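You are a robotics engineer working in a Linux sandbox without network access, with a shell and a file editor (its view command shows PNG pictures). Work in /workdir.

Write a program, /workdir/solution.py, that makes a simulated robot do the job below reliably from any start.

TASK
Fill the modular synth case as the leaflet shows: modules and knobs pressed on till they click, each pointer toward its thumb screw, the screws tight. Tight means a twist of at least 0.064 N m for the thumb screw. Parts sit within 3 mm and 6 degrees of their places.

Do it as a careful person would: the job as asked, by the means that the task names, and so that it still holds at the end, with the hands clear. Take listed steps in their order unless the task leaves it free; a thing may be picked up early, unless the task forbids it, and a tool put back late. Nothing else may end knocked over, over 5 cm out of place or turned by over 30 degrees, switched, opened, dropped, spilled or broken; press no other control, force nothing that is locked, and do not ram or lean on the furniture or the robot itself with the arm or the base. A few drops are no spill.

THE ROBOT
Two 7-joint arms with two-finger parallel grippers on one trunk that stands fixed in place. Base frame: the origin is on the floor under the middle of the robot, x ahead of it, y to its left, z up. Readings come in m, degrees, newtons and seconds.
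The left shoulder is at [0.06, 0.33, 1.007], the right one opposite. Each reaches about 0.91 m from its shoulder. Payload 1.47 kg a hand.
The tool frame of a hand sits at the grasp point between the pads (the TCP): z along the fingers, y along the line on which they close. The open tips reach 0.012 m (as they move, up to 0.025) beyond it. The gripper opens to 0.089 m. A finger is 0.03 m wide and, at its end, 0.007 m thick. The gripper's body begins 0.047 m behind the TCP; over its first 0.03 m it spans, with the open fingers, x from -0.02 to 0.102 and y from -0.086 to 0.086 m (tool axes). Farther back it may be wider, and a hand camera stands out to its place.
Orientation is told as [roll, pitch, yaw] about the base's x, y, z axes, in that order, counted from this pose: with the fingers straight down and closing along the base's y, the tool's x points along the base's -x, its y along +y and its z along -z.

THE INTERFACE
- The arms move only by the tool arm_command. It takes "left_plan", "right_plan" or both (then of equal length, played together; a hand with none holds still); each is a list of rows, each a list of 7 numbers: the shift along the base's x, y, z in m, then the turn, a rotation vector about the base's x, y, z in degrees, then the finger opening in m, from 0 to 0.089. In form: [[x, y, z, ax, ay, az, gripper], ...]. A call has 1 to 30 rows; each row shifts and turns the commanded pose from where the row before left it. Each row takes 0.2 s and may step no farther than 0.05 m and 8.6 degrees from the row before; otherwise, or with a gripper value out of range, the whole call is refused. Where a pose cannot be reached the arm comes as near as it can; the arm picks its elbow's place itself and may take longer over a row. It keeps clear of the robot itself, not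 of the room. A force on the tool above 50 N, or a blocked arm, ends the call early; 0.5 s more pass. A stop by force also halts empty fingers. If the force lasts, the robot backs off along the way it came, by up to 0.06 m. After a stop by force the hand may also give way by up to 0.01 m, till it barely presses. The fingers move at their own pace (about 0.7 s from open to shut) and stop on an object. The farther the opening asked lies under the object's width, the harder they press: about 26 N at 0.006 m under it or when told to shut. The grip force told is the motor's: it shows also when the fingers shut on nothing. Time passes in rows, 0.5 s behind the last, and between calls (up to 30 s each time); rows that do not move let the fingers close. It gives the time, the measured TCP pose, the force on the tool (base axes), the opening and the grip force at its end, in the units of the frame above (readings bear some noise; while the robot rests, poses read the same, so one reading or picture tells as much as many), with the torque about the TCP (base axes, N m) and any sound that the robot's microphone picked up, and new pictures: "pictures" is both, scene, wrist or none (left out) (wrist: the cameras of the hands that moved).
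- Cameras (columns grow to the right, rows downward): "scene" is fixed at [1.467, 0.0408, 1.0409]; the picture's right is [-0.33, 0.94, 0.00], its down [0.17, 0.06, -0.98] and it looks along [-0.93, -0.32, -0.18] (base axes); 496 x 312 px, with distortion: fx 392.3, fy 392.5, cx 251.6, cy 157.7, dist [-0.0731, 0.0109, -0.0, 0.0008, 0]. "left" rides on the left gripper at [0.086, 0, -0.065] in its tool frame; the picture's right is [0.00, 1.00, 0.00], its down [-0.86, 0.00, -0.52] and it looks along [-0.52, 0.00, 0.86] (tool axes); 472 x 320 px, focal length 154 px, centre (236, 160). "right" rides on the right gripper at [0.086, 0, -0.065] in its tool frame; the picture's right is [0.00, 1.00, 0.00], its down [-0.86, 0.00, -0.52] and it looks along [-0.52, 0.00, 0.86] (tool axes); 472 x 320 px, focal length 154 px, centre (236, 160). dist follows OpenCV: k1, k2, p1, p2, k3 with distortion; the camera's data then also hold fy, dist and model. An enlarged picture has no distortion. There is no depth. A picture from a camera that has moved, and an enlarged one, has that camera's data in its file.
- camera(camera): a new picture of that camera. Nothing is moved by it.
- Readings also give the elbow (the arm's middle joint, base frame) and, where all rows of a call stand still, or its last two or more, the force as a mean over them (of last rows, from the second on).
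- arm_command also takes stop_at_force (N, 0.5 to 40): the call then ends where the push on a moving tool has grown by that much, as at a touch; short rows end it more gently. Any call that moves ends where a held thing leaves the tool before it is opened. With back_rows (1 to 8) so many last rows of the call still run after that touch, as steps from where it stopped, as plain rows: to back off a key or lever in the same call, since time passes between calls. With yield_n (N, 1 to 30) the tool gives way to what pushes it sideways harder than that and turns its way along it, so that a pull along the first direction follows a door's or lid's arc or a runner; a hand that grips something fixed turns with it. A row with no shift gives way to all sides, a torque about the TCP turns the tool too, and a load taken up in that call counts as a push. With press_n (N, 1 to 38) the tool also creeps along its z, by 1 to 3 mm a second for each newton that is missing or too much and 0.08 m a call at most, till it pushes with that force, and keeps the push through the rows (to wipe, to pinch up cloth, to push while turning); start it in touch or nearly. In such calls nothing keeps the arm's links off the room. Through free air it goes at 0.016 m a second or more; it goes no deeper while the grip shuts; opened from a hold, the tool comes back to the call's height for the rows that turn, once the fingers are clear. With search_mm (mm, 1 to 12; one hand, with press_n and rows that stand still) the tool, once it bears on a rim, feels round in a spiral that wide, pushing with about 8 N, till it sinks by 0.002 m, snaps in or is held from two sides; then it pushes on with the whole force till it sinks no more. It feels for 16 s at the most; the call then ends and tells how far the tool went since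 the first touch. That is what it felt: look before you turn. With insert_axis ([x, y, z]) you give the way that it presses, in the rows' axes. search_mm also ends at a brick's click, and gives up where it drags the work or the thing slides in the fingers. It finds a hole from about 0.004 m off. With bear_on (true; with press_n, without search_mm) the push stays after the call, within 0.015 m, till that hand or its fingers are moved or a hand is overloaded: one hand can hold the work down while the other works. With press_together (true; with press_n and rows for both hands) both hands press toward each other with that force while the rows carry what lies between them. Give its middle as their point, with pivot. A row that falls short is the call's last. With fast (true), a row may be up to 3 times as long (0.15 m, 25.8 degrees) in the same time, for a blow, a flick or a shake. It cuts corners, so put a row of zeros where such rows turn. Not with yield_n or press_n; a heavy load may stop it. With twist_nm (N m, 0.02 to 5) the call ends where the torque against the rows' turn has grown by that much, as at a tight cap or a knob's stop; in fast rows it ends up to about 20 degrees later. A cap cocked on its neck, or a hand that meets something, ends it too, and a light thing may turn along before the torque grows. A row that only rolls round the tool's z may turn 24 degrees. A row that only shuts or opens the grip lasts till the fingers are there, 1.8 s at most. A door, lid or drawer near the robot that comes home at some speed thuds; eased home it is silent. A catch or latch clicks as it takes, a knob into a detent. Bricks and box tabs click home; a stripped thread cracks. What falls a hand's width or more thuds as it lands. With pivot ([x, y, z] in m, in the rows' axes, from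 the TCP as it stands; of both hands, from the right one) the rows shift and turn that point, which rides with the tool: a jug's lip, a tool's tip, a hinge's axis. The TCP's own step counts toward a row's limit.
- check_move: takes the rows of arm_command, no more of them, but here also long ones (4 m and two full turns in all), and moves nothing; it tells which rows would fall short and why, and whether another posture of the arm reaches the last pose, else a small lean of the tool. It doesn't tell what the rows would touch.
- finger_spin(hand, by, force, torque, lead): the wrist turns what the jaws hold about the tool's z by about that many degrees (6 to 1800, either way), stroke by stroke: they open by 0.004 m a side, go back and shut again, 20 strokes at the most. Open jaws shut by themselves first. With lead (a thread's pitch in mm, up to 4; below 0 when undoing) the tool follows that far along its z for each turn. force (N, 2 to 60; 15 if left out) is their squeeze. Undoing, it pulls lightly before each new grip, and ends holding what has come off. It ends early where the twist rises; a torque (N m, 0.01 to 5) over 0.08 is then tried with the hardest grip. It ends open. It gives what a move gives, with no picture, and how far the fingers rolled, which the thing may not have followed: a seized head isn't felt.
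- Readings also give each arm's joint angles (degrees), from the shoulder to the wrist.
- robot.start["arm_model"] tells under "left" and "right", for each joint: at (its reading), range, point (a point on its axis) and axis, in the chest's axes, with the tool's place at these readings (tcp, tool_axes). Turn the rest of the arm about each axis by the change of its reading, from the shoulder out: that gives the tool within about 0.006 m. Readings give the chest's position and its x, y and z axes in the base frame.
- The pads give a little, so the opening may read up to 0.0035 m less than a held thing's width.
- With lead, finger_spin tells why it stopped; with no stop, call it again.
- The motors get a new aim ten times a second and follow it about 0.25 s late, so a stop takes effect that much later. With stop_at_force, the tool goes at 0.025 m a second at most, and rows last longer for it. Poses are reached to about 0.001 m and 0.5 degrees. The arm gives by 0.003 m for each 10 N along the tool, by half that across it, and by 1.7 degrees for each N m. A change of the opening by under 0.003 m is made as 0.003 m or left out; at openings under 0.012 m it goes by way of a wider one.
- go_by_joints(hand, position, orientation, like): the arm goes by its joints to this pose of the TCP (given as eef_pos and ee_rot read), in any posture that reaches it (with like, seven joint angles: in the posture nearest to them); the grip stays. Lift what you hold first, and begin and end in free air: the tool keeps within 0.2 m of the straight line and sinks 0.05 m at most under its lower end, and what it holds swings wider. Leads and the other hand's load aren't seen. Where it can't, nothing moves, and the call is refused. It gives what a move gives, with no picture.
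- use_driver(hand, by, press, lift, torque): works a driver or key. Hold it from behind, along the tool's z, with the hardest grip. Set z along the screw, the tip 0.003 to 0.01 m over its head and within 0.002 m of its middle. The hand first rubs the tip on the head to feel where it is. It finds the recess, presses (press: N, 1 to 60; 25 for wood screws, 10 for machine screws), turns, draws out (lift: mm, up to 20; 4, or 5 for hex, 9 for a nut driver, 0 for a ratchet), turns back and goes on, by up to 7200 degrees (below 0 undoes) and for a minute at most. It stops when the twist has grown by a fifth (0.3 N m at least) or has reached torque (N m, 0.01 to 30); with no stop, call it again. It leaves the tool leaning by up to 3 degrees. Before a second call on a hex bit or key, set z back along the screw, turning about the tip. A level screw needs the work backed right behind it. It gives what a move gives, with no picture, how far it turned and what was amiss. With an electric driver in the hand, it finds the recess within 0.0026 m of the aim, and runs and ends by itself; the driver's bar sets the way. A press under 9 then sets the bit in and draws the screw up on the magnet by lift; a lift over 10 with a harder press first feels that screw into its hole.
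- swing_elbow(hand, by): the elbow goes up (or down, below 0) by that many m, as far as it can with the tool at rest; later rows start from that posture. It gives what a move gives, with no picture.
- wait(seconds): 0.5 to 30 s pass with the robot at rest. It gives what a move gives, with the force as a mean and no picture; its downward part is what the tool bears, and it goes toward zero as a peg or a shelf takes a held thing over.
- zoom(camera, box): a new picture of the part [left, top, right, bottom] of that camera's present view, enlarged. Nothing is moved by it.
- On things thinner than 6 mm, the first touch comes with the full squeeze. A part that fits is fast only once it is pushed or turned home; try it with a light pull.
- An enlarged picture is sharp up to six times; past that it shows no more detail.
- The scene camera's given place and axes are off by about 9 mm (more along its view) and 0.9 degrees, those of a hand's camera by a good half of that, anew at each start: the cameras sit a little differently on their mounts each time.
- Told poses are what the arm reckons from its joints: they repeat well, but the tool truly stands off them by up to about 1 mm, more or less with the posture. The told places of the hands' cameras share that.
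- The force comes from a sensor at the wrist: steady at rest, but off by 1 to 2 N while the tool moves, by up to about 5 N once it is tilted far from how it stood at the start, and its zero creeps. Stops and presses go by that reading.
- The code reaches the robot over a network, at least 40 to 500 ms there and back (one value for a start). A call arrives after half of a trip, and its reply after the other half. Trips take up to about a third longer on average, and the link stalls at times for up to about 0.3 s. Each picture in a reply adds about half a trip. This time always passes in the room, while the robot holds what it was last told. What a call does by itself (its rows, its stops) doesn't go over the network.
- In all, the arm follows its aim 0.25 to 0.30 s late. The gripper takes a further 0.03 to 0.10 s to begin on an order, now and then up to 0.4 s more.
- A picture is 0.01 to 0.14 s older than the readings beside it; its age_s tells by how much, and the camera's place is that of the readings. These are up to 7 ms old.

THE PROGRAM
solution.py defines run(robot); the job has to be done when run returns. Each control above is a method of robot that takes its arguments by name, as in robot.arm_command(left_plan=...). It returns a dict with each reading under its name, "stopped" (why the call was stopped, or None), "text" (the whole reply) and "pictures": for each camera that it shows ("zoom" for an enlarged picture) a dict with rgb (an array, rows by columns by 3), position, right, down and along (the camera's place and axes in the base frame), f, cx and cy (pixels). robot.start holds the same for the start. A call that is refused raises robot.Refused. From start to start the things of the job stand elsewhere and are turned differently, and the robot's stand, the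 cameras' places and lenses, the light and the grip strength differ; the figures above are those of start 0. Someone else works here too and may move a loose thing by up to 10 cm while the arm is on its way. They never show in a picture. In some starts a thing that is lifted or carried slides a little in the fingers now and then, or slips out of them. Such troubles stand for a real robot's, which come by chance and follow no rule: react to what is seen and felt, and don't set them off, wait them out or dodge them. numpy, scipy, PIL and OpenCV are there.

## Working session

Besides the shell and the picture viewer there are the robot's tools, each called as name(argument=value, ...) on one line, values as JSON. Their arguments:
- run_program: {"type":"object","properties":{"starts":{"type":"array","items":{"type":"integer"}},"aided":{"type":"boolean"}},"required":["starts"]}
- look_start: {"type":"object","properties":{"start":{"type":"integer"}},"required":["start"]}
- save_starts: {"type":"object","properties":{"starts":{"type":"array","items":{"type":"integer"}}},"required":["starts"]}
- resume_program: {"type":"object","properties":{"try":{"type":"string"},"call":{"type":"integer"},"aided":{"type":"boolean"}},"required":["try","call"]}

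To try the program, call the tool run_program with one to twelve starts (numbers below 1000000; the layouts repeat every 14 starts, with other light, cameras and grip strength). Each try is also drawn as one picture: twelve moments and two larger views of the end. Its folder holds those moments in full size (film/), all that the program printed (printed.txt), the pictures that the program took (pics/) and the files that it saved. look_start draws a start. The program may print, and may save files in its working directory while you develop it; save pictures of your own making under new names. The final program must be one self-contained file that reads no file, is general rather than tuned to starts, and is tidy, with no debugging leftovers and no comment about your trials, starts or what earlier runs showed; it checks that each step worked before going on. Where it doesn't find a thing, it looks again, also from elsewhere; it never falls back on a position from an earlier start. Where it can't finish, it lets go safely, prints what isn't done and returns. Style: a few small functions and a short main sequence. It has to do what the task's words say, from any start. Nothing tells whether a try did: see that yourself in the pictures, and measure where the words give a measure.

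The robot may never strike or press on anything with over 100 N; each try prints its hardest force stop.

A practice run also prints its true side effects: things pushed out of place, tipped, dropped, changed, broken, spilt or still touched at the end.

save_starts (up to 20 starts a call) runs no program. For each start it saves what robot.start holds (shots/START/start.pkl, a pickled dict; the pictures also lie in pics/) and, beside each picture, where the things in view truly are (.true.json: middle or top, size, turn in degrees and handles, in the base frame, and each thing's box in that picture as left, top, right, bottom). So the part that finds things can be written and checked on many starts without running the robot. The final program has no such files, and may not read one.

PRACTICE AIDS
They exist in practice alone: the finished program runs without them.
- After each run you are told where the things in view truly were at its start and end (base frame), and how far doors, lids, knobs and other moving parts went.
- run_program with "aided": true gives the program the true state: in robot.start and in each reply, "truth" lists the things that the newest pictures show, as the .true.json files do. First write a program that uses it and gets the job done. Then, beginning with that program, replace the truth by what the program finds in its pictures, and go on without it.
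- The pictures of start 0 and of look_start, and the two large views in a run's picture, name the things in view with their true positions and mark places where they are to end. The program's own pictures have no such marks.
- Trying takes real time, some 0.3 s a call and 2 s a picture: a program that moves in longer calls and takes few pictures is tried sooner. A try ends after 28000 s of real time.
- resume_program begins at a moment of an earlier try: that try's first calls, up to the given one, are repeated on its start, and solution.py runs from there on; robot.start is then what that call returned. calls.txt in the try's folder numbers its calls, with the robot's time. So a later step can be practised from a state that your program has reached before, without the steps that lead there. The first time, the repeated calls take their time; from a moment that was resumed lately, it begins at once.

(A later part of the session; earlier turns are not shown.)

```bash
cd /workdir && cat src/40_plan.py src/45_look.py
```

```text
# ---------------------------------------------------------------- choosing grasps

def faces(name):
    """Where the pads may take a thing: how firmly, a frame with y across them, half sizes along its x and z, and the width."""
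    handle, ends = shift(0, -20, 42), turn(X, 90) @ turn(Y, -90)
    if name in BAYS:
        sides = [(.5, shift(0, y, 12) @ turn(Z, 90), 13, 12, round(2 * SHAPES[name].halves[0, 0])) for y in (-28, 28)]
        return [(1, handle, 13, 10, 12), (1, handle @ turn(Z, 90), 6, 10, 26), (1, shift(0, 12, 16) @ turn(X, 90), 17, 20, 32), *sides]
    if name in KNOBS:
        return [(1, shift(z=8.5), 1, 8.5, 20), (.6, shift(z=8.5) @ ends, 5, 5, 17)]
    return [(1, shift(z=6.5), 1, 5.5, 16), (.3, shift(z=2.5) @ ends, 2, 2, 21)]


def face_grasps(name, face, half_x, half_z, width):
    """For each slant of the fingers, the grasps that cover most of a face and keep off the thing and what it rests on."""
    spots = np.array(list(product(np.linspace(-half_x, half_x, 9), [0], np.linspace(-half_z, half_z, 12), [1])))
    hand, tip, floors = hand_shape(width + GAPE), finger_tip(width), np.array([np.eye(4), *rests(name, True)])[:, 2]
    offsets = np.array([shift(x, 0, z - tip) for x, z in product(range(-20, 21), range(-4, 19))])
    ends = np.c_[hand.corners, np.ones(len(hand.corners))][hand.corners[:, 2] > 10]
    for slant in range(-180, 1 if half_x == 1 else 180, 5 if name in BAYS else 10):
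        tools = face @ turn(Y, slant) @ DOWN @ offsets
        x, _, z, _ = (inv(tools) @ face @ spots.T).transpose(1, 0, 2)
        cover = ((abs(x) < 13.5) & (z < tip - 2)).mean(1)
        cover *= separation(tools[:, None] @ hand.frames[:6], hand.halves[:6], [(SHAPES[name], np.eye(4))]) > 2.5
        worth = cover - .002 * np.hypot(x.mean(1), z.mean(1) - tip + 9)
        heights = (floors @ tools @ ends.T).min(2).T
        clear = np.vstack([heights > 2.4, heights > (0 if name in SCREWS else 2.4)])
        sides = [True, x.mean(1) > 10, x.mean(1) < -10][:3 if name not in BAYS and slant % 90 == 0 else 1]
        for k in {np.argmax(worth * a * b * side) for a in clear for b in clear for side in sides}:
            if cover[k] > .3:
                yield tools[k], cover[k] / (1 + (x[k].mean() / 14) ** 2)


@cache
def grasps(name):
    """The tool's poses in the frame of a thing, with the width and the firmness of each; a round face is taken from all sides."""
    found = [(turn(Z, spin) @ tool @ turn(Z, flip), width, firmness * cover)
             for firmness, face, half_x, half_z, width in faces(name) for tool, cover in face_grasps(name, face, half_x, half_z, width)
             for spin in range(0, 360 if half_x == 1 else 1, 15 if name in KNOBS else 30) for flip in (0, 180)]
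    return [np.array(column) for column in zip(*found)]


def strain(arm, name, places, things, usable=True):
    """How awkward each grasp is with the thing at each of the places; infinite where it cannot be used."""
    tools, widths, firmness = grasps(name)
    tools = np.array(places)[:, None] @ tools
    tilt = np.degrees(np.arccos(-tools[..., 2, 2].clip(-1, 1)))
    usable = usable & (tilt < (62 if name in KNOBS else 86)) & (abs(tools[..., 2, 1]) < (.7 if name in BAYS else .2))
    cost = np.full(tilt.shape, np.inf)
    for width in set(widths):
        tried = usable & (widths == width)
        distinct, index = np.unique(tools[tried].round(4), axis=0, return_inverse=True)
        room, q = (v[index] for v in arm.rate(distinct, width + GAPE, things))
        cramp = (abs(q[:, [2, 4, 6]] / (100, 100, 150)) ** 2).sum(1) + (40 / q[:, 3]) ** 4 + np.exp(-abs(q[:, 5]) / 12)
        cost[tried] = np.where(room > 1.2, 3 / room.clip(1, 12) + cramp, np.inf)
    return cost + (tilt / 45) ** 2 + 1 / firmness + arm.failures * np.random.default_rng(arm.failures).random(cost.shape)


def free_spot(arm, name, shunned=()):
    """The roomiest place that is handy to the arm and lies among the things, so on the table."""
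    grid = level_grid(arm.grid.mean((0, 1)), (330, 440), 15).reshape(-1, 3)
    grid = grid[(grid[:, :2] @ arm.bench[:, :2].T + arm.bench[:, 2]).max(1) < -.6 * SHAPES[name].radius]
    frames = np.array([[shift(*point + 8 * Z)] for point in grid])
    room = separation(frames, np.ones((1, 3)), [*arm.things(name, 'table'), *shunned])
    distance = norm((grid - arm.linkage.shoulder)[:, :2], axis=1)
    return shift(*grid[np.argmax(np.minimum(room - SHAPES[name].radius, 60) - .3 * abs(distance - 540))])


def stages(arm, name, shunned=()):
    """Where a thing may be put down to take it anew, in its usual way first: (what it rests on, its pose on that)."""
    spot = inv(arm.places['table']) @ free_spot(arm, name, shunned)
    ways = rests(name) if name in BAYS and arm.places[name][2, 2] > -.5 else rests(name, True)
    return [('table', spot @ turn(Z, yaw) @ way) for way in ways for yaw in range(0, 360, 30)]


def plan(arm, name, goals, usable=True):
    """The grasp and the seat for the next carry toward a goal, which takes a usable grasp, and whether that seat is a goal."""
    def costs(seats, usable=True):
        return strain(arm, name, [arm.places[base] @ T for base, T in seats], arm.things(name), usable)

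    taking = strain(arm, name, [arm.places[name]], arm.things(name))[0]
    seats, onward, staging = goals, costs(goals, usable & np.isfinite(taking)), None
    for _ in range(4 * np.isfinite(taking).any()):
        seat, grasp = np.unravel_index(np.argmin(taking + onward), onward.shape)
        if np.isfinite(taking[grasp] + onward[seat, grasp]):
            return grasp, seats[seat], seats is goals
        if staging is None:
            seats, onward = stages(arm, name), costs(goals, usable)
            staging = costs(seats)
            if np.isinf(onward).all():
                raise Trouble(f'the place for the {name} is out of reach')
        onward = staging + (staging + onward.min(0)).min(1, keepdims=True)


def fingertip_pose(arm, name):
    """The pose of the shut hand with its lowest edge on the top of a thing, as near the middle as it reaches, and the posture for it."""
    body = put(arm.places[name] @ SHAPES[name].frames[0], block(*SHAPES[name].halves[0]))
    middle = body.mean(0) + 10 * (name in BAYS) * arm.places[name][:3, 1]
    corner = body[norm((body - arm.linkage.shoulder)[:, :2], axis=1).argmin()]
    slants = product(range(20, 65, 5), [0]) if name in BAYS else product(range(0, 45, 5), (0, 45, -45, 90))
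    tools = np.array([lean(heading(middle - arm.linkage.shoulder), tilt, roll) for tilt, roll in slants])
    for spot in np.linspace(middle, corner, 4 if name in BAYS else 1):
        for tool in tools:
            tips = hand_shape(0).corners @ tool[:3, :3].T
            tool[:3, 3] = np.r_[spot[:2], body[:, 2].max()] - tips[tips[:, 2] < tips[:, 2].min() + .5].mean(0)
        room, q = arm.rate(tools, 0, arm.things(name))
        if room.max() > 2:
            best = np.argmax((room > 2) * np.minimum(q[:, 3], 45))
            return tools[best], q[best]
    raise Trouble(f'the {name} is out of reach')


def plan_tow(arm, name):
    """Where the finger tips take a thing, and the shift that draws it, or rolls it, to a roomier and handier place."""
    shape, T, others = SHAPES[name], arm.places[name], arm.things(name, 'table')
    tool, q = fingertip_pose(arm, name)
    ways = np.array([shift(*way) for length in range(10, 70 if name in BAYS else 30, 5) for way in circle(0, 0, 0, length)])
    room = arm.room(ways @ shift(z=-3) @ tool, np.tile(q, (len(ways), 1)), 0, others)
    room = np.minimum(room + 3, separation(ways[:, None] @ T @ shape.frames, shape.halves, others))
    squeeze = np.minimum.accumulate(room.reshape(-1, 24).clip(None, 4)).ravel()
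    ways = ways[:, :3, 3]
    ends = ways + put(T, shape.middle)
    crowd = hidden((ends[:, None] + circle(0, 0, 0, 24)).reshape(-1, 3), 1e5 * Z, others).reshape(-1, 24).mean(1)
    skid = (name not in BAYS) * abs(ways @ T[:3, 2]) / norm(ways, axis=1)
    distance = norm((ends - arm.linkage.shoulder)[:, :2], axis=1)
    return tool, ways[np.argmax(10 * squeeze - 100 * crowd - 60 * skid ** 2 - .2 * abs(distance - 540) + .1 * norm(ways, axis=1))]


def axial_grasps(name, most):
    """Which grasps slant from the axis of a round thing by no more than that, and have it as near the pads' middle as may be."""
    things = inv(grasps(name)[0])
    slant = np.degrees(np.arccos(-things[:, 2, 2].clip(-1, 1)))
    return (slant < most) & (abs((things @ (0, 0, 8, 1))[:, 0]) < 1.5 + slant / 2)


def holes_handy(arm, cases, reach):
    """Whether the upright hand can turn all screws with the case at each of the poses."""
    holes = cases[:, None] @ np.array([shift(x, SCREW_Y, 40) for x in BAYS.values()])
    clear = separation(holes, np.ones((3, 3)), [(SHAPES['leaflet'], arm.places['leaflet'])]) > 45
    return clear & (norm(holes[..., :2, 3] - arm.linkage.shoulder[:2], axis=2).max(1) < reach)


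def plan_slide(arm):
    """The poses along the easiest slide of the case that makes its holes handy, and the small things in its way."""
    lengths, rates = np.arange(0, 300, 8), np.array([0, .15, -.15, .3, -.3, .5, -.5])
    ways = np.array([[[shift(*put(turn(Z, a), d * X)) @ arm.places['case'] @ turn(Z, rate * d) for d in lengths]
                      for rate in rates] for a in range(0, 360, 10)])
    cases, size = ways.reshape(-1, 4, 4), ways.shape[:3]
    cost = np.where(holes_handy(arm, cases, SPIN_REACH - 14).reshape(size), lengths * (1 + 3 * abs(rates[:, None])), np.inf)
    swept = {}
    for name in set(arm.places) - set(arm.bases) - {'case', 'table', 'wall', 'fence'}:
        gaps = separation(cases[:, None] @ shift(z=22), np.array([[119, 69, 22]]), [(SHAPES[name], arm.places[name])]).reshape(size)
        swept[name] = np.logical_or.accumulate(gaps < np.minimum(12, gaps[..., :1] - .5), 2)
        cost[swept[name]] += 150 if SHAPES[name].radius < 30 else np.inf
    a, rate, end = best = np.unravel_index(cost.argmin(), size)
    if np.isinf(cost[best]):
        raise Trouble('there is no room to draw the case nearer')
    return ways[a, rate, :end + 1], [name for name in swept if swept[name][best]]
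# ---------------------------------------------------------------- looking

SURVEY = ((21, 480, 10, (-30, 12)), (3, 480, 10, (-30, 12)), (3, 660, 35, (15,)), (21, 660, 35, (15,)), (39, 660, 35, (15,)),
          (39, 480, 10, (-20, 12)))
TOPS = np.array([0, 16, 39.7])
ON_LEVEL, IN_PLACE = (3, 3, .5, .01, .01, 5), (1, 1, .2, .01, .01, 2)
SLIDES = ((0, 0), (3, 0), (6, 0), (0, 7), (0, -7), (4, 12), (4, -12))


def overhead(arm, azimuth, radius, tilt):
    """A pose of the tool above everything that stands on the table."""
    return shift(*arm.linkage.shoulder) @ turn(Z, azimuth) @ shift(radius, 0, 55) @ lean(0, tilt)


def survey(arm):
    """Pictures of the whole workplace."""
    views = []
    for azimuth, radius, tilt, aims in SURVEY:
        arm.travel(overhead(arm, azimuth, radius, tilt))
        views += [arm.view((arm.tool @ arm.mount)[:3, 3] + put(turn(Z, azimuth), (aim, 0, -100)), 43) for aim in aims]
    return views


def finger_views(arm):
    """Pictures of the open and of the nearly shut fingers."""
    arm.travel(shift(*arm.linkage.shoulder) @ turn(Z, 45) @ shift(700, 0, -40) @ lean(20, 45))
    arm.grip(WIDEST)
    views = [arm.view(put(arm.tool, (0, y, 4)), 19) for y in (-44, 44)]
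    arm.grip(20)
    arm.follow(rest=2)
    views.append(arm.view(put(arm.tool, (0, 0, 19)), 21))
    arm.grip(WIDEST)
    return views


def calibrate(arm, fingers, views, names=()):
    """Corrects the camera's place on the hand, by the fingers and by some things in the views; gives how much higher those are."""
    def scene(x):
        things = [(SHAPES[name], arm.places[name] @ twist(np.r_[u, v, x[6], 0, 0, yaw])) for name, (u, v, yaw) in zip(names, x[7:].reshape(-1, 3))]
        sights = [(view, *view.hand, []) for view in fingers] + [(view, *thing, [view.hand]) for view in views for thing in things]
        return [(view, shape, view.camera @ inv(view.camera @ twist(x[:6])) @ T, others) for view, shape, T, others in sights]

    reaches = (4, 3, 2, 1.5, 1, .6, .4) if names else (12, 8, 8, 4, 4, 2, 2, 1, 1, .5, .5, .3)
    x, share = align(scene, [5, 5, 5, .4, .4, .4] + [3] * (1 + 3 * len(names)), reaches)
    if share < .35:
        raise Trouble('the camera could not be calibrated')
    arm.mount = arm.mount @ twist(x[:6])
    for view in (*fingers, *views):
        view.camera = view.camera @ twist(x[:6])
    return x[6]


def open_cells(arm, name, grid):
    """The cells on which the middle of a thing may rest: within reach, on a wide top, and clear of all but much smaller things."""
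    others = [thing for thing in arm.things(name, *arm.riders(name)) if thing[0].radius > .6 * SHAPES[name].radius]
    borne = hidden(grid.reshape(-1, 3) - 4 * Z, 1e5 * Z, [thing for thing in others if thing[0].radius > 30])
    covered = hidden(grid.reshape(-1, 3) + 3 * Z, 1e5 * Z, others).reshape(grid.shape[:2])
    margin = 1 + 2 * int(6 / norm(grid[0, 1] - grid[0, 0]))
    covered = cv2.dilate(covered.astype(np.uint8), np.ones((margin, margin))) > 0
    return borne.reshape(covered.shape) & ~covered & (norm((grid - arm.linkage.shoulder)[..., :2], axis=2) < 930)


def pointed(view, T):
    """The pose of a knob, turned about its axis till its pointer lies on the spoke of its top that stands out most."""
    spokes = np.stack([circle(0, 0, 17, radius, 120) for radius in range(3, 9)], 1)
    colours = view.sample(view.pixels(put(T, spokes))).mean(1)
    narrow, wide = (gaussian_filter1d(colours, width, axis=0, mode='wrap') for width in (2, 8))
    return T @ turn(Z, 3 * norm(narrow - wide, axis=1).argmax() - 90)


def best_fit(arm, name, starts, views, spread=ON_LEVEL, axes=np.eye(4)):
    """The pose that fits best, of those reached from the starts, and the share of its edges that agree."""
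    riders, fits = arm.riders(name), []
    parts = [(SHAPES[name], np.eye(4)), *((SHAPES[rider], SEATS[rider][1]) for rider in riders if rider in BAYS)]
    reaches = (2, 1.5, 1, .6) if SHAPES[name].radius < 30 else (4, 3, 2, 1.5, 1, 1)[2 * (name in arm.bases):]
    around = arm.things(name, *riders, 'table', 'wall', 'fence') + [(SHAPES[n], arm.tool @ inv(arm.grasp)) for n in {arm.held} - {None, name}]
    for T in starts:
        others = around + [(SHAPES[n], T @ inv(arm.places[name]) @ arm.places[n]) for n in riders if n not in BAYS]
        fits.append(fit(parts, T, views, others, spread, reaches, axes))
        if name in KNOBS and name != arm.held and T[2, 2] > .6:
            fits.append(fit(parts, pointed(views[0], fits[-1][0]), views, others, spread, reaches, axes))
    fits.append((None, 0))
    return fits[np.argmax([share + .03 * (rank == 0) for rank, (_, share) in enumerate(fits)])]


def sightings(arm, name, chart, ways, most, apart=25, free=True):
    """The best scores and poses of a thing in a chart; the case and the block look alike from both ends."""
    found = list(islice(chart.candidates(SHAPES[name], ways, free & open_cells(arm, name, chart.grid), apart), most))
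    if name in ('case', 'block'):
        found = [(score, T @ turn(Z, flip)) for score, T in found[:1] for flip in (0, 180)]
    if name == 'block' and name in arm.places:
        found = [(score, T) for score, T in found if T[:3, 0] @ arm.places[name][:3, 0] > 0]
    return found


def ranked(arm, name, views, found):
    """The poses of the sightings, the likeliest first; a screw is too small for its edges to be told in a survey."""
    worth = [score * (1 if name in SCREWS else best_fit(arm, name, [T], views)[1] ** 2) for score, T in found]
    return [found[k][1] for k in np.argsort(worth)[::-1]]


def take_stock(arm, views, names):
    """Finds things that rest on the table, roughly."""
    chart = Chart(views, arm.grid, arm.white)
    for name in names:
        found = sightings(arm, name, chart, rests(name)[:3 if name in BAYS else 1], 1 if name == 'leaflet' else 10)
        if not found:
            raise Trouble(f'the {name} was not found')
        T = ranked(arm, name, views, found)[0]
        arm.places[name] = best_fit(arm, name, [T], views)[0] if name == 'case' else T


def find_table(arm, views):
    """Finds the table's height, at which the views of the case agree best."""
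    def sharpness(z):
        grid = level_grid(np.r_[arm.places['case'][:2, 3], z], (150, 150), 2.5)
        return Chart(views, grid, arm.white).match(SHAPES['case'], np.eye(4))[0].max()

    arm.grid[..., 2] = arm.places['table'][2, 3] = rough = rough_height(views, arm.grid)
    take_stock(arm, views, ['case'])
    arm.grid[..., 2] = arm.places['table'][2, 3] = max(rough + np.arange(-28, 29, 4), key=sharpness)


def close_view(arm, name, side=0):
    """Goes to where the camera looks down on a thing, from some side, and takes a picture of it, if it can get there."""
    shape = SHAPES[name]
    middle = put(arm.places[name], shape.middle)
    azimuth, back = heading(middle - arm.linkage.shoulder), shift(-40, 0, -110 - shape.radius / 3)
    tools = arm.raised([shift(*middle) @ lean(azimuth + a, tilt, side) @ back for tilt in (15, 0, 30, -15, 45, 60) for a in (0, -45)])
    q, good = arm.linkage.solve(tools)
    good &= arm.room(tools, q, arm.opening, arm.things()) > 15
    if good.any():
        roomy = arm.room(tools, q, arm.opening, arm.things(*LOOSE, 'table')) > 40
        arm.travel(tools[np.argmax(good * (1 + 2 * roomy + (q[:, 3] < 155)))])
        return arm.view(middle, shape.radius + 20)


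def refit(arm, name, view):
    """Corrects the recorded place of a thing by a view, which has to show it, or the case that it sits in, there."""
    T, share = best_fit(arm, name, [arm.places[name]], [view], IN_PLACE)
    if share > .55:
        arm.note(name, T)
    elif arm.bases.get(name) == 'case':
        refit(arm, 'case', view)
    else:
        raise Trouble(f'the {name} is no longer where it was')


def recognise(arm, name, view):
    """The pose near its recorded place at which a close view shows a thing best, and the share of its edges that agree."""
    shape, T = SHAPES[name], arm.places[name]
    if name in arm.bases:
        return best_fit(arm, name, [T], [view], IN_PLACE)
    tops = arm.grid[0, 0, 2] + TOPS
    middle = np.r_[put(T, shape.middle)[:2], tops[np.argmin(abs(tops - put(T, shape.corners)[:, 2].min()))]]
    chart = Chart([view], level_grid(middle, [shape.radius + 25] * 2, 1 if shape.radius < 30 else 2), arm.white)
    found = [s for way in rests(name) for s in sightings(arm, name, chart, [way], 4, shape.radius / 12, norm(chart.grid - middle, axis=2) < 30)]
    return best_fit(arm, name, [*(start for _, start in sorted(found, key=lambda s: -s[0])), T], [view])


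def tumbled(arm, name, views):
    """The like for a thing that may lie on others or lean on them, by views from two sides."""
    shape, T = SHAPES[name], arm.places[name]
    size, starts = shape.radius / 7, [T]
    ways = rests(name) + [resting(shape, turn(*tilt)) for tilt in ((X, 35), (X, -35), (Y, 45), (Y, -45), (Y, 140), (Y, -140), (Y, 180))]
    for top, view in product(arm.grid[0, 0, 2] + np.arange(0, 40, 13), views):
        chart = Chart([view], level_grid(np.r_[put(T, shape.middle)[:2], top], [shape.radius + 25] * 2, 1 if size < 4 else 3), arm.white)
        found = [sighting for way in ways for sighting in islice(chart.candidates(shape, [way], True, size), 1)]
        starts += [start for _, start in sorted(found, key=lambda sighting: -sighting[0])[:5]]
    spread = (size, size, 10, 20, 20, 10)
    starts = np.array([fit([(shape, np.eye(4))], start, views, [], spread, size * np.array([1.5, 1, 1, .7, .5]))[0] for start in starts])
    bearers = [thing for thing in arm.things(name) if thing[0].radius > 30]
    touching = abs(separation(starts[:, None] @ shape.frames, shape.halves, bearers)) < 7
    return best_fit(arm, name, starts[touching], views, spread)


def inspections(arm, name):
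    """The fits of a thing near its recorded place: by a close view from one side, from another, and by both."""
    views = []
    for view in filter(None, (close_view(arm, name, side) for side in (0, 60))):
        views.append(view)
        yield recognise(arm, name, view)
    if len(views) == 2 and name in (*BAYS, *KNOBS) and name not in arm.bases:
        yield tumbled(arm, name, views)


def confirm(arm, name, guesses, sure, fair=.6):
    """Whether a thing is near one of the guessed poses; has a close look at each till it is sure."""
    best, found = arm.places[name], False
    for guess in guesses:
        arm.note(name, guess)
        for T, share in inspections(arm, name):
            if share > sure:
                arm.note(name, T)
                return True
            if share > fair:
                best, fair, found = T, share, True
    arm.note(name, best)
    return found


def guesses(arm, name):
    """Where a loose thing may be: at its recorded place, else at the likeliest spots on the table and on top of the other things."""
    yield arm.places[name]
    views, found = survey(arm), []
    for top in TOPS[:1 if name in ('case', 'block') else 3]:
        found += sightings(arm, name, Chart(views, arm.grid + top * Z, arm.white), rests(name), 8)
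    yield from ranked(arm, name, views, found)[:5]


def locate(arm, name):
    """Measures the place of a thing, and searches for it where it is not."""
    if name in arm.bases:
        if confirm(arm, name, [arm.places[name]], .55):
            return
        locate(arm, arm.bases[name])
        if confirm(arm, name, [arm.places[name]], .55):
            return
        del arm.bases[name]
    if not confirm(arm, name, guesses(arm, name), .7):
        raise Trouble(f'the {name} was not found')


def check_hold(arm):
    """Measures how the held thing sits in the fingers; it may have sagged or swung between the pads."""
    shape, T = SHAPES[arm.held], arm.tool @ inv(arm.grasp)
    view = arm.view(put(T, shape.middle), shape.radius + 8)
    pads = arm.tool @ shift(z=18)
    starts = [shift(z=-sag) @ pads @ turn(Y, swing) @ inv(pads) @ T for sag, swing in SLIDES]
    spread = (.2, .3, 3, 1, 2, 3) if arm.held in KNOBS else (3, .3, 3, 1.5, 8, 3)
    T, share = best_fit(arm, arm.held, starts, [view], spread, turn(Z, heading(pads[:3, 1]) - 90))
    if share < .5:
        raise Trouble(f'the {arm.held} does not sit well in the fingers')
    arm.grasp = inv(T) @ arm.tool
```

```bash
cd /workdir && cat src/50_skills.py src/60_main.py; cat dev/trace.py dev/drop2.py dev/modonly.py dev/tr.sh
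```

```text
# ---------------------------------------------------------------- handling

def lower(arm, goal, force=3):
    """Goes gently to a pose, and gives how far short of it a touch stopped the hand."""
    stopped = arm.follow(goal, pace=5, rest=2, stop_at_force=force)['stopped']
    if stopped and arm.held and arm.opening < 5:
        raise Trouble(f'the {arm.held} slipped out')
    return norm(gap(arm.tool, goal)[:3]) if stopped else 0


def take(arm, name, grasp):
    """Takes hold of a thing, after a last look at it from just above."""
    tool, width, _ = (column[grasp] for column in grasps(name))
    across = (arm.places[name] @ tool)[:3, 1]
    above = shift(*35 * (Z - across[2] * across)) @ arm.places[name] @ tool
    arm.travel(above)
    arm.grip(width + GAPE)
    arm.settle(above)
    refit(arm, name, arm.view(put(arm.places[name], SHAPES[name].middle), SHAPES[name].radius + 10))
    feel = 2.5 * (name in SCREWS and name not in arm.bases)
    if lower(arm, shift(z=-feel) @ arm.places[name] @ tool) > 2.5 + feel:
        raise Trouble(f'the hand met something on its way to the {name}')
    arm.grip(0)
    if abs(arm.opening - width) > 2.2:
        raise Trouble(f'the fingers did not get the {name}')
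    arm.held, arm.grasp = name, tool


def let_go(arm):
    """Eases the arm, opens the fingers a little and rises."""
    arm.follow(rest=3, yield_n=2)
    arm.held = None
    arm.grip(min(arm.opening + GAPE, WIDEST))
    arm.follow(shift(z=25) @ arm.tool, pace=10)


def release(arm, base):
    """Leaves the held thing where it is, resting on the base."""
    arm.note(arm.held, arm.tool @ inv(arm.grasp))
    if base != 'table':
        arm.bases[arm.held] = base
    let_go(arm)


def hover(arm, base, seat):
    """Brings the held thing over its seat, looks at both, and gives the tool's pose for having it in the seat."""
    above = shift(z=48 if arm.held in BAYS else 24)
    arm.travel(arm.places[base] @ seat @ arm.grasp)
    check_hold(arm)
    arm.settle(above @ arm.places[base] @ seat @ arm.grasp)
    if base != 'table':
        refit(arm, base, arm.view(put(arm.places[base], SHAPES[base].middle), SHAPES[base].radius))
        check_hold(arm)
    goal = arm.places[base] @ seat @ arm.grasp
    arm.settle(above @ goal)
    return goal


def set_down(arm, goal):
    """Puts the held thing on the table."""
    if lower(arm, shift(z=-4) @ goal) > 12:
        raise Trouble(f'the {arm.held} did not get down on the table')
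    release(arm, 'table')


def touch_top(arm, name, tool):
    """Sets the tips of the shut fingers on the top of a thing."""
    arm.travel(tool)
    arm.grip(0)
    arm.settle(shift(z=12) @ tool)
    if not lower(arm, shift(z=-20) @ tool):
        raise Trouble(f'the fingers missed the {name}')


def tow(arm, name):
    """Draws a thing that no grasp reaches to a better place, with the finger tips on its top."""
    tool, way = plan_tow(arm, name)
    touch_top(arm, name, tool)
    arm.follow(shift(z=-3) @ arm.tool, shift(*way - 3 * Z) @ arm.tool, pace=4, stop_at_force=20)
    arm.note(name, shift(*way * .6) @ arm.places[name])
    let_go(arm)


def deliver(arm, name, goals, usable=True):
    """Takes a thing, setting it down and taking it anew as needed, till it hangs over a goal; gives the tool's pose there."""
    for _ in range(6):
        locate(arm, name)
        carry = plan(arm, name, goals, usable)
        if not carry:
            tow(arm, name)
            continue
        grasp, (base, seat), last = carry
        take(arm, name, grasp)
        arm.origin = arm.bases.pop(name, 'table')
        arm.move(shift(z=15) @ arm.tool, pace=5)
        goal = hover(arm, base, seat)
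        if last:
            return goal
        set_down(arm, goal)
    raise Trouble(f'the {name} was taken anew too often')


def feel(arm, force):
    """Feels round with the held thing till it sinks into its hole."""
    arm.follow(rest=2, press_n=force, search_mm=3, insert_axis=[0, 0, -1])


def recover(arm):
    """After a trouble: puts what is still held back where it was taken, or notes where it fell, and gets clear."""
    arm.follow(rest=2)
    name = arm.held
    if name and name not in arm.bases and arm.opening > 5:
        arm.move(shift(z=15) @ arm.tool, pace=5)
        arm.travel(arm.places[name] @ arm.grasp)
        lower(arm, shift(z=-4) @ arm.places[name] @ arm.grasp)
        return release(arm, arm.origin)
    if name and name not in arm.bases:
        fall = np.array([shift(z=-depth) @ arm.tool @ inv(arm.grasp) for depth in range(200)])
        arm.note(name, fall[np.argmax(separation(fall[:, None] @ SHAPES[name].frames, SHAPES[name].halves, arm.things()) < 3)])
    let_go(arm)


# ---------------------------------------------------------------- the steps of the job

def press(arm, force):
    arm.follow(shift(z=-45) @ arm.tool, pace=4, stop_at_force=force)


def clicked(arm):
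    return arm.sounds.rfind('snap') > arm.sounds.rfind('pop')


def plug_in(arm, name):
    """Presses a module into its bay till it clicks."""
    base, seat = SEATS[name]
    goal = deliver(arm, name, [(base, seat)])
    arm.sounds = ''
    on_rim = lower(arm, goal) > 18
    for force in (25, 32, 38):
        if on_rim:
            feel(arm, force)
        if not clicked(arm):
            press(arm, force)
        on_rim = not clicked(arm)
    if 'snap' in arm.sounds:
        release(arm, base)
    if not clicked(arm):
        raise Trouble(f'the {name} did not click')


def push_on(arm, name):
    """Sets a knob on its shaft and presses on its top till it clicks; pressed by its sides it would slide in the fingers."""
    base, seat = SEATS[name]
    goal = deliver(arm, name, [(base, seat)], axial_grasps(name, 25))
    arm.sounds = ''
    if lower(arm, goal) > 4:
        feel(arm, 10)
    if gap(goal, arm.tool)[2] > 5:
        raise Trouble(f'the {name} did not get on its shaft')
    release(arm, base)
    touch_top(arm, name, fingertip_pose(arm, name)[0])
    for force in (18, 26, 34):
        if not clicked(arm):
            press(arm, force)
    let_go(arm)
    if not clicked(arm):
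        raise Trouble(f'the {name} did not click')


def sits_well(arm, name):
    """Looks whether a part is in its seat and, unless it is a screw, turned the right way."""
    base, seat = SEATS[name]
    locate(arm, 'case')
    arm.note(name, arm.places[base] @ seat)
    arm.bases[name] = base
    locate(arm, name)
    return near(arm.places[name], arm.places[base] @ seat, 4, 181 if name in SCREWS else 3.5)


def stand(arm, name):
    """Stands a screw in a free hole of the block, the farthest first, so that it can be taken from above."""
    locate(arm, 'block')
    taken = [put(inv(arm.places['block']) @ arm.places[other], (0, 0, 0))[0] for other in arm.riders('block')]
    holes = [shift(x, 0, 16) for x in (-36, 0, 36) if all(abs(x - other) > 18 for other in taken)]
    holes.sort(key=lambda hole: -norm((arm.places['block'] @ hole)[:3, 3] - arm.linkage.shoulder))
    hole = holes[arm.failures // 2 % len(holes)]
    goal = deliver(arm, name, [('block', hole @ shift(z=-3) @ turn(Z, a) @ turn(Y, 5) @ shift(z=4)) for a in range(0, 360, 15)])
    if lower(arm, goal) > 3 and lower(arm, goal) > 5:
        raise Trouble(f'the {name} did not get into the block')
    release(arm, 'block')
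    arm.note(name, arm.places['block'] @ hole)


def bring_case(arm):
    """Draws the case by a module's handle till the upright hand reaches all screw holes."""
    for _ in range(6):
        locate(arm, 'case')
        if holes_handy(arm, arm.places['case'][None], SPIN_REACH)[0]:
            return
        way, blockers = plan_slide(arm)
        for name in blockers:
            set_down(arm, deliver(arm, name, stages(arm, name, [(SHAPES['case'], T) for T in way[::-2]])[:12]))
        seat = inv(way[0]) @ arm.places['noise']
        cost = strain(arm, 'noise', way[:1] @ seat, arm.things('noise'))
        cost += strain(arm, 'noise', way[-1:] @ seat, arm.things('case', *arm.riders('case')))
        if np.isinf(cost.min()):
            raise Trouble('no grasp draws the case')
        take(arm, 'noise', cost.argmin())
        arm.move(*way[1:] @ inv(way[0]) @ arm.tool, pace=9, rest=3)
        arm.note('case', arm.tool @ inv(arm.grasp) @ inv(seat))
        arm.follow(rest=3, yield_n=2)
        press(arm, 25)
        let_go(arm)
    raise Trouble('the case did not come near enough')


def catches(arm):
    """Gives the held screw a first turn, and tries by a light pull whether the thread has taken it."""
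    arm.follow(arm.tool @ inv(arm.grasp) @ turn(Z, -50) @ arm.grasp, rest=1)
    before = arm.tool
    arm.follow(shift(z=12) @ before, pace=1.5, stop_at_force=4)
    return gap(before, arm.tool)[2] < 1.5


def fasten(arm, name):
    """Screws a thumb screw into its module till it is tight."""
    base, seat = SEATS[name]
    if arm.bases.get(name) != 'block':
        stand(arm, name)
        locate(arm, 'case')
    goal = deliver(arm, name, [(base, seat @ turn(Z, a)) for a in range(0, 360, 30)], axial_grasps(name, 1))
    for missed in range(3):
        if lower(arm, goal) > 7 or missed:
            feel(arm, 8)
        if catches(arm):
            break
        arm.settle(shift(z=14) @ goal)
    else:
        raise Trouble(f'the {name} did not find its thread')
    for _ in range(5):
        stopped = arm.do('finger_spin', hand='right', by=1800, lead=.7, torque=.1)['stopped']
        if 'rose to the torque' in str(stopped):
            arm.asked = arm.opening
            return release(arm, base)
        if arm.opening < 5:
            break
    raise Trouble(f'the {name} did not get tight')
# ---------------------------------------------------------------- the job

def park(arm):
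    """Takes the left hand out of the way, and the right one up over the table."""
    step = (np.array([.35, .45, 1.1]) - arm.robot.start['left_eef_pos']) / 16
    arm.do('arm_command', left_plan=[[*step.tolist(), 0, 0, 0, WIDEST / 1000]] * 16)
    arm.follow(pose(overhead(arm, 21, 480, 10)[:3, 3], arm.tool[:3, :3]))


def get_ready(arm):
    """Calibrates the camera, and finds the table and what stands on it."""
    shoulder = arm.linkage.shoulder
    arm.places = {'table': shift(z=shoulder[2] - 80)}
    fingers, views = finger_views(arm), survey(arm)
    calibrate(arm, fingers, views)
    arm.white, arm.grid = white_of(views), level_grid(shoulder + (620, 170, 0), (330, 440), 2.5)
    find_table(arm, views)
    for _ in range(2):
        arm.places = {'table': arm.places['table']}
        take_stock(arm, views, ['leaflet'])
        arm.places['wall'] = shift(*arm.places['leaflet'][:3, 3]) @ turn(Z, 90 * round(heading(arm.places['leaflet'][:, 0]) / 90))
        arm.places['fence'] = arm.places['wall'] @ rests('leaflet')[0]
        take_stock(arm, views, LOOSE)
        arm.grid[..., 2] = arm.places['table'][2, 3] = arm.places['case'][2, 3] + calibrate(arm, fingers, views, ('case', 'block'))
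    for name in (*KNOBS, *SCREWS):
        with suppress(Trouble):
            locate(arm, name)
    arm.bench = ConvexHull(np.vstack([put(arm.places[name], SHAPES[name].corners) for name in LOOSE])[:, :2]).equations


def insist(arm, step, *arguments):
    """Does a step, and does it anew after a trouble."""
    for arm.failures in range(7):
        try:
            if arm.failures:
                recover(arm)
            return step(arm, *arguments)
        except Trouble as trouble:
            last = trouble
    raise last


def mount(arm, name):
    """Puts a part in its seat, unless it is fast there already, and checks it."""
    if name not in arm.fast:
        locate(arm, 'case')
        (plug_in if name in BAYS else fasten if name in SCREWS else push_on)(arm, name)
        arm.fast.add(name)
    if not sits_well(arm, name):
        arm.fast.remove(name)
        raise Trouble(f'the {name} does not sit well')


def stand_screws(arm):
    """Stands the screws in the block; one that cannot be got at now is left till the others are out of its way."""
    for name in SCREWS:
        try:
            insist(arm, stand, name)
        except Trouble:
            insist(arm, recover)


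def withdraw(arm):
    """Puts down what is still held and takes the hand up, clear of everything."""
    with suppress(Trouble):
        recover(arm)
    with suppress(Trouble):
        if arm.held:
            lower(arm, shift(z=-arm.cruise()) @ arm.tool)
            let_go(arm)
        arm.travel(overhead(arm, 21, 480, 10))


def run(robot):
    arm = Arm(robot)
    try:
        park(arm)
        insist(arm, get_ready)
        for name in BAYS:
            insist(arm, mount, name)
        stand_screws(arm)
        insist(arm, bring_case)
        for name in (*sorted(SCREWS, key=lambda name: name not in arm.bases), *KNOBS):
            insist(arm, mount, name)
    except Trouble as trouble:
        print(f'Stopped, as {trouble}. Not done:', ', '.join(name for name in SEATS if name not in arm.fast))
    withdraw(arm)


# ---- development tracing
import time as _time, traceback as _tb, pickle as _pickle
np.set_printoptions(precision=1, suppress=True, linewidth=220)
_S = dict(n=0, calls=0, clock=0, log=[], ims=[])
def _say(*a): _S['log'].append(f"[{_S['calls']} t{_S['clock']:.0f}] " + ' '.join(str(v) for v in a))
class _Robot:
    def __init__(s, r): s._r = r; s.start = r.start; s.Refused = r.Refused
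    def __getattr__(s, k):
        f = getattr(s._r, k)
        def g(**a):
            _S['calls'] += 1
            arm = _S.get('arm')
            if k == 'go_by_joints' and 'leaflet' in arm.places:
                q = np.linspace(arm.joints, a['like'], 15); P = arm.linkage.forward(q)[0]
                _say('  SWING', arm.joints.round(), np.round(a['like']), 'dev', norm(P[:, :3, 3] - arm.tool[:3, 3], axis=1).max().round(), 'room', arm.room(P, q, arm.opening, arm.things(), arm.load()).min().round(), 'leaf', arm.room(P, q, arm.opening, arm.things(*LOOSE, 'table')).min().round())
                a0 = dict(a)
            r = f(**a); _S['clock'] = r.get('clock', _S['clock'])
            opts = {n: v for n, v in a.items() if 'plan' not in n and k != 'go_by_joints'}
            if k != 'zoom' and (r.get('stopped') or r.get('heard') or k != 'arm_command' or 'press_n' in a or 'yield_n' in a or max(map(abs, r['right_contact_force'])) > 5):
                _say('  *', k, opts, '| stop:', (r.get('stopped') or '').replace('(right hand)', '').replace('the force on the tool changed by as much as was asked', 'touch').split('; the commanded')[0], '| heard:', r.get('heard'), 'F', r.get('right_contact_force'), 'T', r.get('right_torque'), 'p', r.get('right_eef_pos'), 'w', r.get('right_gripper_width'), 'q', r.get('right_joint angles'),
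                     {n: v for n, v in r.items() if not n.startswith(('left', 'right', 'chest', 'stopped')) and n not in ('text', 'pictures', 'clock', 'stopped', 'heard', 'truth')})
            return r
        return g
def _wrap(name):
    f = globals()[name]
    def g(arm, *a, **k):
        _say(name, *[v if isinstance(v, (str, int, float, np.integer)) else '' for v in a], 'q', arm.joints.round())
        try: return f(arm, *a, **k)
        except Trouble as e:
            if not hasattr(e, 'told'): _say('!! TROUBLE', e); e.told = 1; _S.setdefault('troubles', []).append(f"[{_S['calls']}] {str(e).replace('(right hand)', '').split('; the comm')[0]}")
            raise
    globals()[name] = g
for _n in ('survey', 'locate', 'set_down', 'let_go', 'plug_in', 'push_on', 'fasten', 'stand', 'bring_case', 'tow', 'recover', 'sits_well'):
    if _n in globals(): _wrap(_n)
_best_fit = best_fit
def best_fit(arm, name, starts, views, *a, **k):
    T, share = _best_fit(arm, name, starts, views, *a, **k)
    ref = arm.tool @ inv(arm.grasp) if name == arm.held else arm.places.get(name)
    _S['n'] += 1
    if T is None: _say('  fit', _S['n'], name, 'no candidate')
    else: _say('  fit', _S['n'], name, 'held' * (name == arm.held), f'{share:.2f}', put(T, SHAPES[name].middle), 'd', '' if ref is None else gap(ref @ shift(*SHAPES[name].middle), T @ shift(*SHAPES[name].middle)))
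    if len(views) == 1:
        v = views[0]; im = np.ascontiguousarray(v.rgb.astype(np.uint8))
        if T is not None:
            for u, w in v.pixels(put(T, outline(SHAPES[name], T, v.camera[:3, 3], [v.hand])[:, 0])):
                if abs(u) < 3000 and abs(w) < 3000: cv2.circle(im, (int(u * 8), int(w * 8)), 7, (255, 0, 255), -1, cv2.LINE_AA, 3)
        cv2.putText(im, f"{_S['n']} {name} {share:.2f}", (4, 16), 0, .55, (255, 255, 0), 2)
        _S['ims'].append(dict(n=_S['n'], name=name, jpg=cv2.imencode('.jpg', im[..., ::-1])[1], raw=cv2.imencode('.jpg', v.rgb.astype(np.uint8)[..., ::-1], [1, 95])[1], f=v.f, centre=v.centre, camera=v.camera, tool=arm.tool, opening=arm.opening,
                              T=T, starts=list(starts), args=a, places=dict(arm.places), held=arm.held, grasp=arm.grasp, white=arm.white, share=share))
    return T, share
_plan = plan
def plan(arm, name, goals, *a, **k):
    t = _time.time()
    r = _plan(arm, name, goals, *a, **k)
    if not r: _say('plan', name, 'none'); return r
    g, (base, seat), last = r
    G, w, c = [v[g] for v in grasps(name)]; A = arm.places[name] @ G; B = arm.places[base] @ seat @ G
    tl = lambda T: round(np.degrees(np.arccos(np.clip(-T[2, 2], -1, 1))))
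    _say('plan', name, f'w{w:.0f} c{c:.2f} t{tl(A)}@{heading(A[:3,2]):.0f} > t{tl(B)}@{heading(B[:3,2]):.0f}', base, B[:3, 3], last, f'{_time.time() - t:.1f}s')
    return r
_Arm = Arm
class Arm(_Arm):
    def __init__(s, r): super().__init__(r); _S['arm'] = s
_survey = survey
def survey(arm):
    views = _survey(arm)
    _S.setdefault('surveys', []).append(dict(call=_S['calls'], views=views))
    return views
_sits_well = sits_well
def sits_well(arm, name):
    r = _sits_well(arm, name); b, S = SEATS[name]
    _S.setdefault('seats', {})[name] = gap(arm.places[b] @ S, arm.places[name])[[0, 1, 5]].round(1).tolist()
    return r
def _post(arm): pass
_run = run
def run(robot):
    try: _run(_Robot(robot)); _post(_S['arm'])
    except Exception as e:
        _say(_tb.format_exc()); print('EXC', repr(e)[:200])
    print(_S.get('seats'))
    print('troubles:', _S.get('troubles'), 'clock', _S['clock'], 'calls', _S['calls'])
    open('trace.txt', 'w').write('\n'.join(_S['log']) + '\n')
    _pickle.dump(_S['ims'], open('ims.pkl', 'wb'))
    _pickle.dump([dict(call=s['call'], views=[dict(raw=cv2.imencode('.jpg', v.rgb.astype(np.uint8)[..., ::-1], [1, 95])[1], f=v.f, centre=v.centre, camera=v.camera, tool=v.hand[1], opening=88) for v in s['views']]) for s in _S.get('surveys', [])], open('surveys.pkl', 'wb'))


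# ---- injected drops
_hover = hover
_D = dict(count={})
def hover(arm, base, seat):
    rng = _D.setdefault('rng', np.random.default_rng(int(_time.time() * 1000) % 2 ** 31))
    name = arm.held
    if _D['count'].get(name, 0) < 1 and (base != 'table' or rng.random() < .5):
        _D['count'][name] = 1
        goal = arm.places[base] @ seat @ arm.grasp
        path, _ = arm.route(goal)
        k = int(len(path) * rng.random())
        arm.move(path[0], pace=20)
        if k > 1: arm.move(*path[1:k])
        arm.asked = arm.opening + 10; arm.follow(*path[k:k + 3]); arm.grip(0)
        _say('DROP', name, k, len(path), arm.tool[:3, 3])
        _S.setdefault('troubles', []).append(f"[{_S['calls']}] DROP {name[:3]}")
        raise Trouble('dropped')
    return _hover(arm, base, seat)


# ---- modules only
def stand_screws(arm): raise Trouble('modules only')
#!/bin/bash
# tr.sh run start from to [width]
grep -v "^ " runs/$(printf %03d $1)_start$2/trace.txt | awk -v a=$3 -v b=$4 '{n=substr($1,2)+0; if (n>=a && n<=b) print}' | sed 's/  */ /g; s/| heard: None //; s/| stop: |//; s/ {}$//; s/arm_command//' | cut -c1-${5:-230}
```

```bash
cd /workdir && for s in 401 405 413; do echo == $s; cat runs/040_start$s/printed.txt | cut -c1-400; grep -n "DROP noise" runs/040_start$s/trace.txt; grep -E "plan noise|tow|fit [0-9]+ noise" runs/040_start$s/trace.txt | cut -c1-170 | sed 's/  */ /g' | head -30; done
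```

```text
== 401
Stopped, as the noise was taken anew too often. Not done: noise, filter, screw 1, screw 2, screw 3, blue knob, red knob
{'oscillator': [0.2, 0.3, 0.0]}
troubles: ['[80] DROP osc', '[80] dropped', '[201] DROP noi', '[201] dropped', '[313] the noise was taken anew too often', '[330] the fingers missed the noise', '[418] the noise was taken anew too often', '[508] the noise was taken anew too often', '[596] the noise was taken anew too often', '[677] the noise was taken anew too often'] clock 1364.7 calls 685
179:[201 t419] DROP noise 9 25 [ 814.7 -341.   881.8]
[42 t63] fit 18 noise 0.83 [ 918.4 -250.8 746.8] d 
[42 t63] fit 19 noise 0.41 [ 922.4 -291. 746.7] d 
[42 t63] fit 20 noise 0.25 [ 947.7 -302. 746.6] d 
[42 t63] fit 21 noise 0.37 [ 955.9 -343.9 746.6] d 
[42 t63] fit 22 noise 0.29 [ 952.1 -370.1 746.6] d 
[42 t63] fit 23 noise 0.44 [ 973.9 -450.8 746.6] d 
[42 t63] fit 24 noise 0.39 [ 944.8 -248.4 746.5] d 
[42 t63] fit 25 noise 0.25 [ 954.9 -401.1 746.6] d 
[42 t63] fit 26 noise 0.38 [ 892.5 -252.5 752.7] d 
[42 t63] fit 27 noise 0.27 [ 913.4 -200.8 746.6] d 
[42 t63] fit 62 noise 0.85 [ 919.7 -251.1 748.1] d 
[42 t63] fit 63 noise 0.45 [ 923.6 -290.9 748.3] d 
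[42 t63] fit 64 noise 0.35 [ 956.6 -300.1 748.4] d 
[42 t63] fit 65 noise 0.34 [ 953.7 -344.6 748.3] d 
[42 t63] fit 66 noise 0.45 [ 975.1 -451.1 748.4] d 
[42 t63] fit 67 noise 0.27 [ 914.7 -201.2 748.2] d 
[42 t63] fit 68 noise 0.38 [ 955.2 -377.7 748.4] d 
[42 t63] fit 69 noise 0.24 [ 955.1 -402.1 748.4] d 
[42 t63] fit 70 noise 0.32 [ 943.5 -249. 748.4] d 
[42 t63] fit 71 noise 0.35 [ 892.6 -254.7 754.4] d 
[128 t269] fit 110 noise 0.84 [ 918.8 -250.8 747.5] d [ 1.3 -0.8 -0.8 -0. -0. 1.2]
[128 t269] plan noise none
[128 t269] tow noise q [ 6. 48. -1. 80. 2. 23. -2.]
[143 t306] fit 111 noise 0.94 [ 888.7 -197.4 748.1] d [-10.6 19.6 0.5 -0. 0. 1.3]
[143 t306] plan noise none
[143 t306] tow noise q [ 9. 63. -4. 41. 4. 61. -1.]
[156 t333] fit 112 noise 0.91 [ 889.7 -256.9 748.5] d [ 1.1 -20.5 0.4 0. -0. -0.6]
[156 t333] plan noise none
[156 t333] tow noise q [ 8. 57. -2. 52. 3. 56. -1.]
[169 t359] fit 113 noise 0.96 [ 891.5 -318.4 748.4] d [ 1.8 -22.5 -0.1 -0. -0. -1.2]
== 405
Stopped, as the noise was taken anew too often. Not done: noise, filter, screw 1, screw 2, screw 3, blue knob, red knob
{'oscillator': [0.8, 0.1, -0.1]}
troubles: ['[86] DROP osc', '[86] dropped', '[150] DROP noi', '[150] dropped', '[271] the noise was taken anew too often', '[358] the noise was taken anew too often', '[448] the noise was taken anew too often', '[534] the noise was taken anew too often', '[621] the noise was taken anew too often', '[712] the noise was taken anew too often'] clock 1210.7 calls 720
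149:[150 t269] DROP noise 6 26 [ 846.3 -298.3  854.6]
[42 t55] fit 18 noise 0.81 [ 927.4 -292.5 753.2] d 
[42 t55] fit 19 noise 0.44 [ 936.4 -253.3 753. ] d 
[42 t55] fit 20 noise 0.35 [ 947. -278. 746.8] d 
[42 t55] fit 21 noise 0.45 [ 951.2 -313.2 746.9] d 
[42 t55] fit 22 noise 0.33 [ 950.9 -204.4 746.9] d 
[42 t55] fit 23 noise 0.33 [ 950.7 -233.4 746.8] d 
[42 t55] fit 24 noise 0.43 [ 483. -408.6 752.8] d 
[42 t55] fit 25 noise 0.35 [ 480.9 -512.9 746.8] d 
[42 t55] fit 26 noise 0.38 [ 427.6 -525.2 746.8] d 
[42 t55] fit 27 noise 0.30 [ 959.8 -364. 746.8] d 
[42 t55] fit 61 noise 0.85 [ 930.8 -292.3 754.9] d 
[42 t55] fit 62 noise 0.46 [ 939.6 -253.4 755. ] d 
[42 t55] fit 63 noise 0.34 [ 950. -277. 748.8] d 
[42 t55] fit 64 noise 0.33 [ 956.3 -204.5 748.8] d 
[42 t55] fit 65 noise 0.44 [ 954.9 -313.2 748.9] d 
[42 t55] fit 66 noise 0.71 [464.3 -47.6 754.6] d 
[42 t55] fit 67 noise 0.36 [ 481.3 -411.9 754.9] d 
[42 t55] fit 68 noise 0.36 [ 436. -514.2 748.8] d 
[42 t55] fit 69 noise 0.28 [ 973.3 -364.8 748.8] d 
[42 t55] fit 70 noise 0.32 [ 963.3 -175.3 748.6] d 
[135 t236] fit 109 noise 0.89 [ 928.7 -292.1 754.2] d [-1.4 0.3 -0.7 -0. 0. 1.2]
[135 t236] plan noise w12 c0.23 t50@-12 > t50@120 table [576.5 -94.7 791.7] False 43.7s
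[143 t259] fit 110 noise 0.93 [ 928.6 -292.1 754.3] d [-0.1 -0. 0.1 -0. 0. 0. ]
[162 t284] fit 112 noise 0.28 [ 844.3 -327.1 810.8] d [-0.6 -0.1 -0.1 0. -0. -0.5]
[166 t290] fit 113 noise 0.32 [ 845.2 -326.2 810.8] d [ 0.3 0.8 -0.1 0. 0. -0.3]
[166 t290] fit 114 noise 0.44 [ 803.1 -270. 802.7] d [-41.8 57. -8.2 15.2 -35.9 86.3]
[188 t323] fit 115 noise 0.62 [ 932.4 -322.8 748.3] d [ 87.5 4.2 -62.6 6.1 57.1 -27.2]
[188 t323] fit 116 noise 0.32 [ 957. -234.7 748.3] d [112.2 92.2 -62.6 144.2 12. 94.4]
[188 t323] fit 117 noise 0.32 [ 944.9 -293.3 748.3] d [100.1 33.6 -62.6 145.6 18.2 96. ]
[188 t323] fit 118 noise 0.38 [ 946.2 -349.6 748.3] d [101.3 -22.6 -62.6 16.1 56.2 -45.2]
== 413
Stopped, as the noise was taken anew too often. Not done: noise, filter, screw 1, screw 2, screw 3, blue knob, red knob
{'oscillator': [-0.3, -0.1, 0.6]}
troubles: ['[83] DROP osc', '[83] dropped', '[145] DROP noi', '[145] dropped', '[255] the noise was taken anew too often', '[331] the noise was taken anew too often', '[407] the noise was taken anew too often', '[486] the noise was taken anew too often', '[567] the noise was taken anew too often', '[643] the noise was taken anew too often'] clock 1192.5 calls 651
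144:[145 t278] DROP noise 6 11 [ 771.  -276.3  855.5]
[42 t59] fit 18 noise 0.83 [ 907.9 -200.1 747.5] d 
[42 t59] fit 19 noise 0.51 [ 903.8 -239.5 747. ] d 
[42 t59] fit 20 noise 0.42 [ 957.7 -201.3 746.8] d 
[42 t59] fit 21 noise 0.33 [ 957.7 -280.7 746.8] d 
[42 t59] fit 22 noise 0.39 [ 910.8 -174.6 746.8] d 
[42 t59] fit 23 noise 0.35 [ 956.2 -228.9 746.9] d 
[42 t59] fit 24 noise 0.37 [ 958. -253.3 746.8] d 
[42 t59] fit 25 noise 0.39 [ 958.4 -309.7 746.8] d 
[42 t59] fit 26 noise 0.39 [ 955.8 -347.8 746.8] d 
[42 t59] fit 27 noise 0.40 [ 956.6 -177.7 746.8] d 
[42 t59] fit 60 noise 0.87 [ 909.1 -200. 748.8] d 
[42 t59] fit 61 noise 0.52 [ 904.7 -239.5 748.6] d 
[42 t59] fit 62 noise 0.38 [ 957.4 -202. 748.8] d 
[42 t59] fit 63 noise 0.34 [ 958.5 -275.4 748.9] d 
[42 t59] fit 64 noise 0.44 [ 959.4 -242.3 748.8] d 
[42 t59] fit 65 noise 0.41 [ 911.7 -174.2 748.6] d 
[42 t59] fit 66 noise 0.36 [ 958.6 -307.9 748.8] d 
[42 t59] fit 67 noise 0.35 [ 914. -149.6 748.8] d 
[42 t59] fit 68 noise 0.40 [ 957.2 -177.7 748.7] d 
[42 t59] fit 69 noise 0.37 [ 956.2 -347.9 748.8] d 
[132 t245] fit 108 noise 0.95 [ 906.9 -200.1 748.7] d [-0.4 -0.2 -0. 0. -0. -2.2]
[132 t245] plan noise w12 c0.23 t40@-7 > t45@88 case [ 750. -251.7 801.5] True 41.2s
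[138 t264] fit 109 noise 0.99 [ 906.6 -200.1 748.8] d [-0.2 -0. 0.1 0. -0. -0. ]
[156 t294] fit 111 noise 0.60 [ 817.1 -286. 789.8] d [ 19.9 -8.6 -6.6 -4.1 174.1 -26.8]
[162 t304] fit 112 noise 0.42 [ 818.4 -283.8 788.1] d [ 21.2 -6.4 -8.3 100. 23.7 13.1]
[162 t304] fit 113 noise 0.58 [ 780.3 -289.3 791.2] d [ -16.9 -11.9 -5.2 129.1 -119. 32.9]
[182 t340] fit 114 noise 0.87 [ 928.8 -352.3 748.4] d [131.6 -74.9 -48. 61.2 96.7 73.8]
[182 t340] fit 115 noise 0.34 [ 956.8 -264.9 748.4] d [159.6 12.5 -48. 69.2 87.9 66.3]
[182 t340] fit 116 noise 0.40 [ 956.5 -238. 748.5] d [159.3 39.4 -47.9 69.2 87.9 66.3]
[182 t340] fit 117 noise 0.37 [ 955.8 -203.7 748.5] d [158.6 73.7 -47.9 69.7 87.3 65.8]
```

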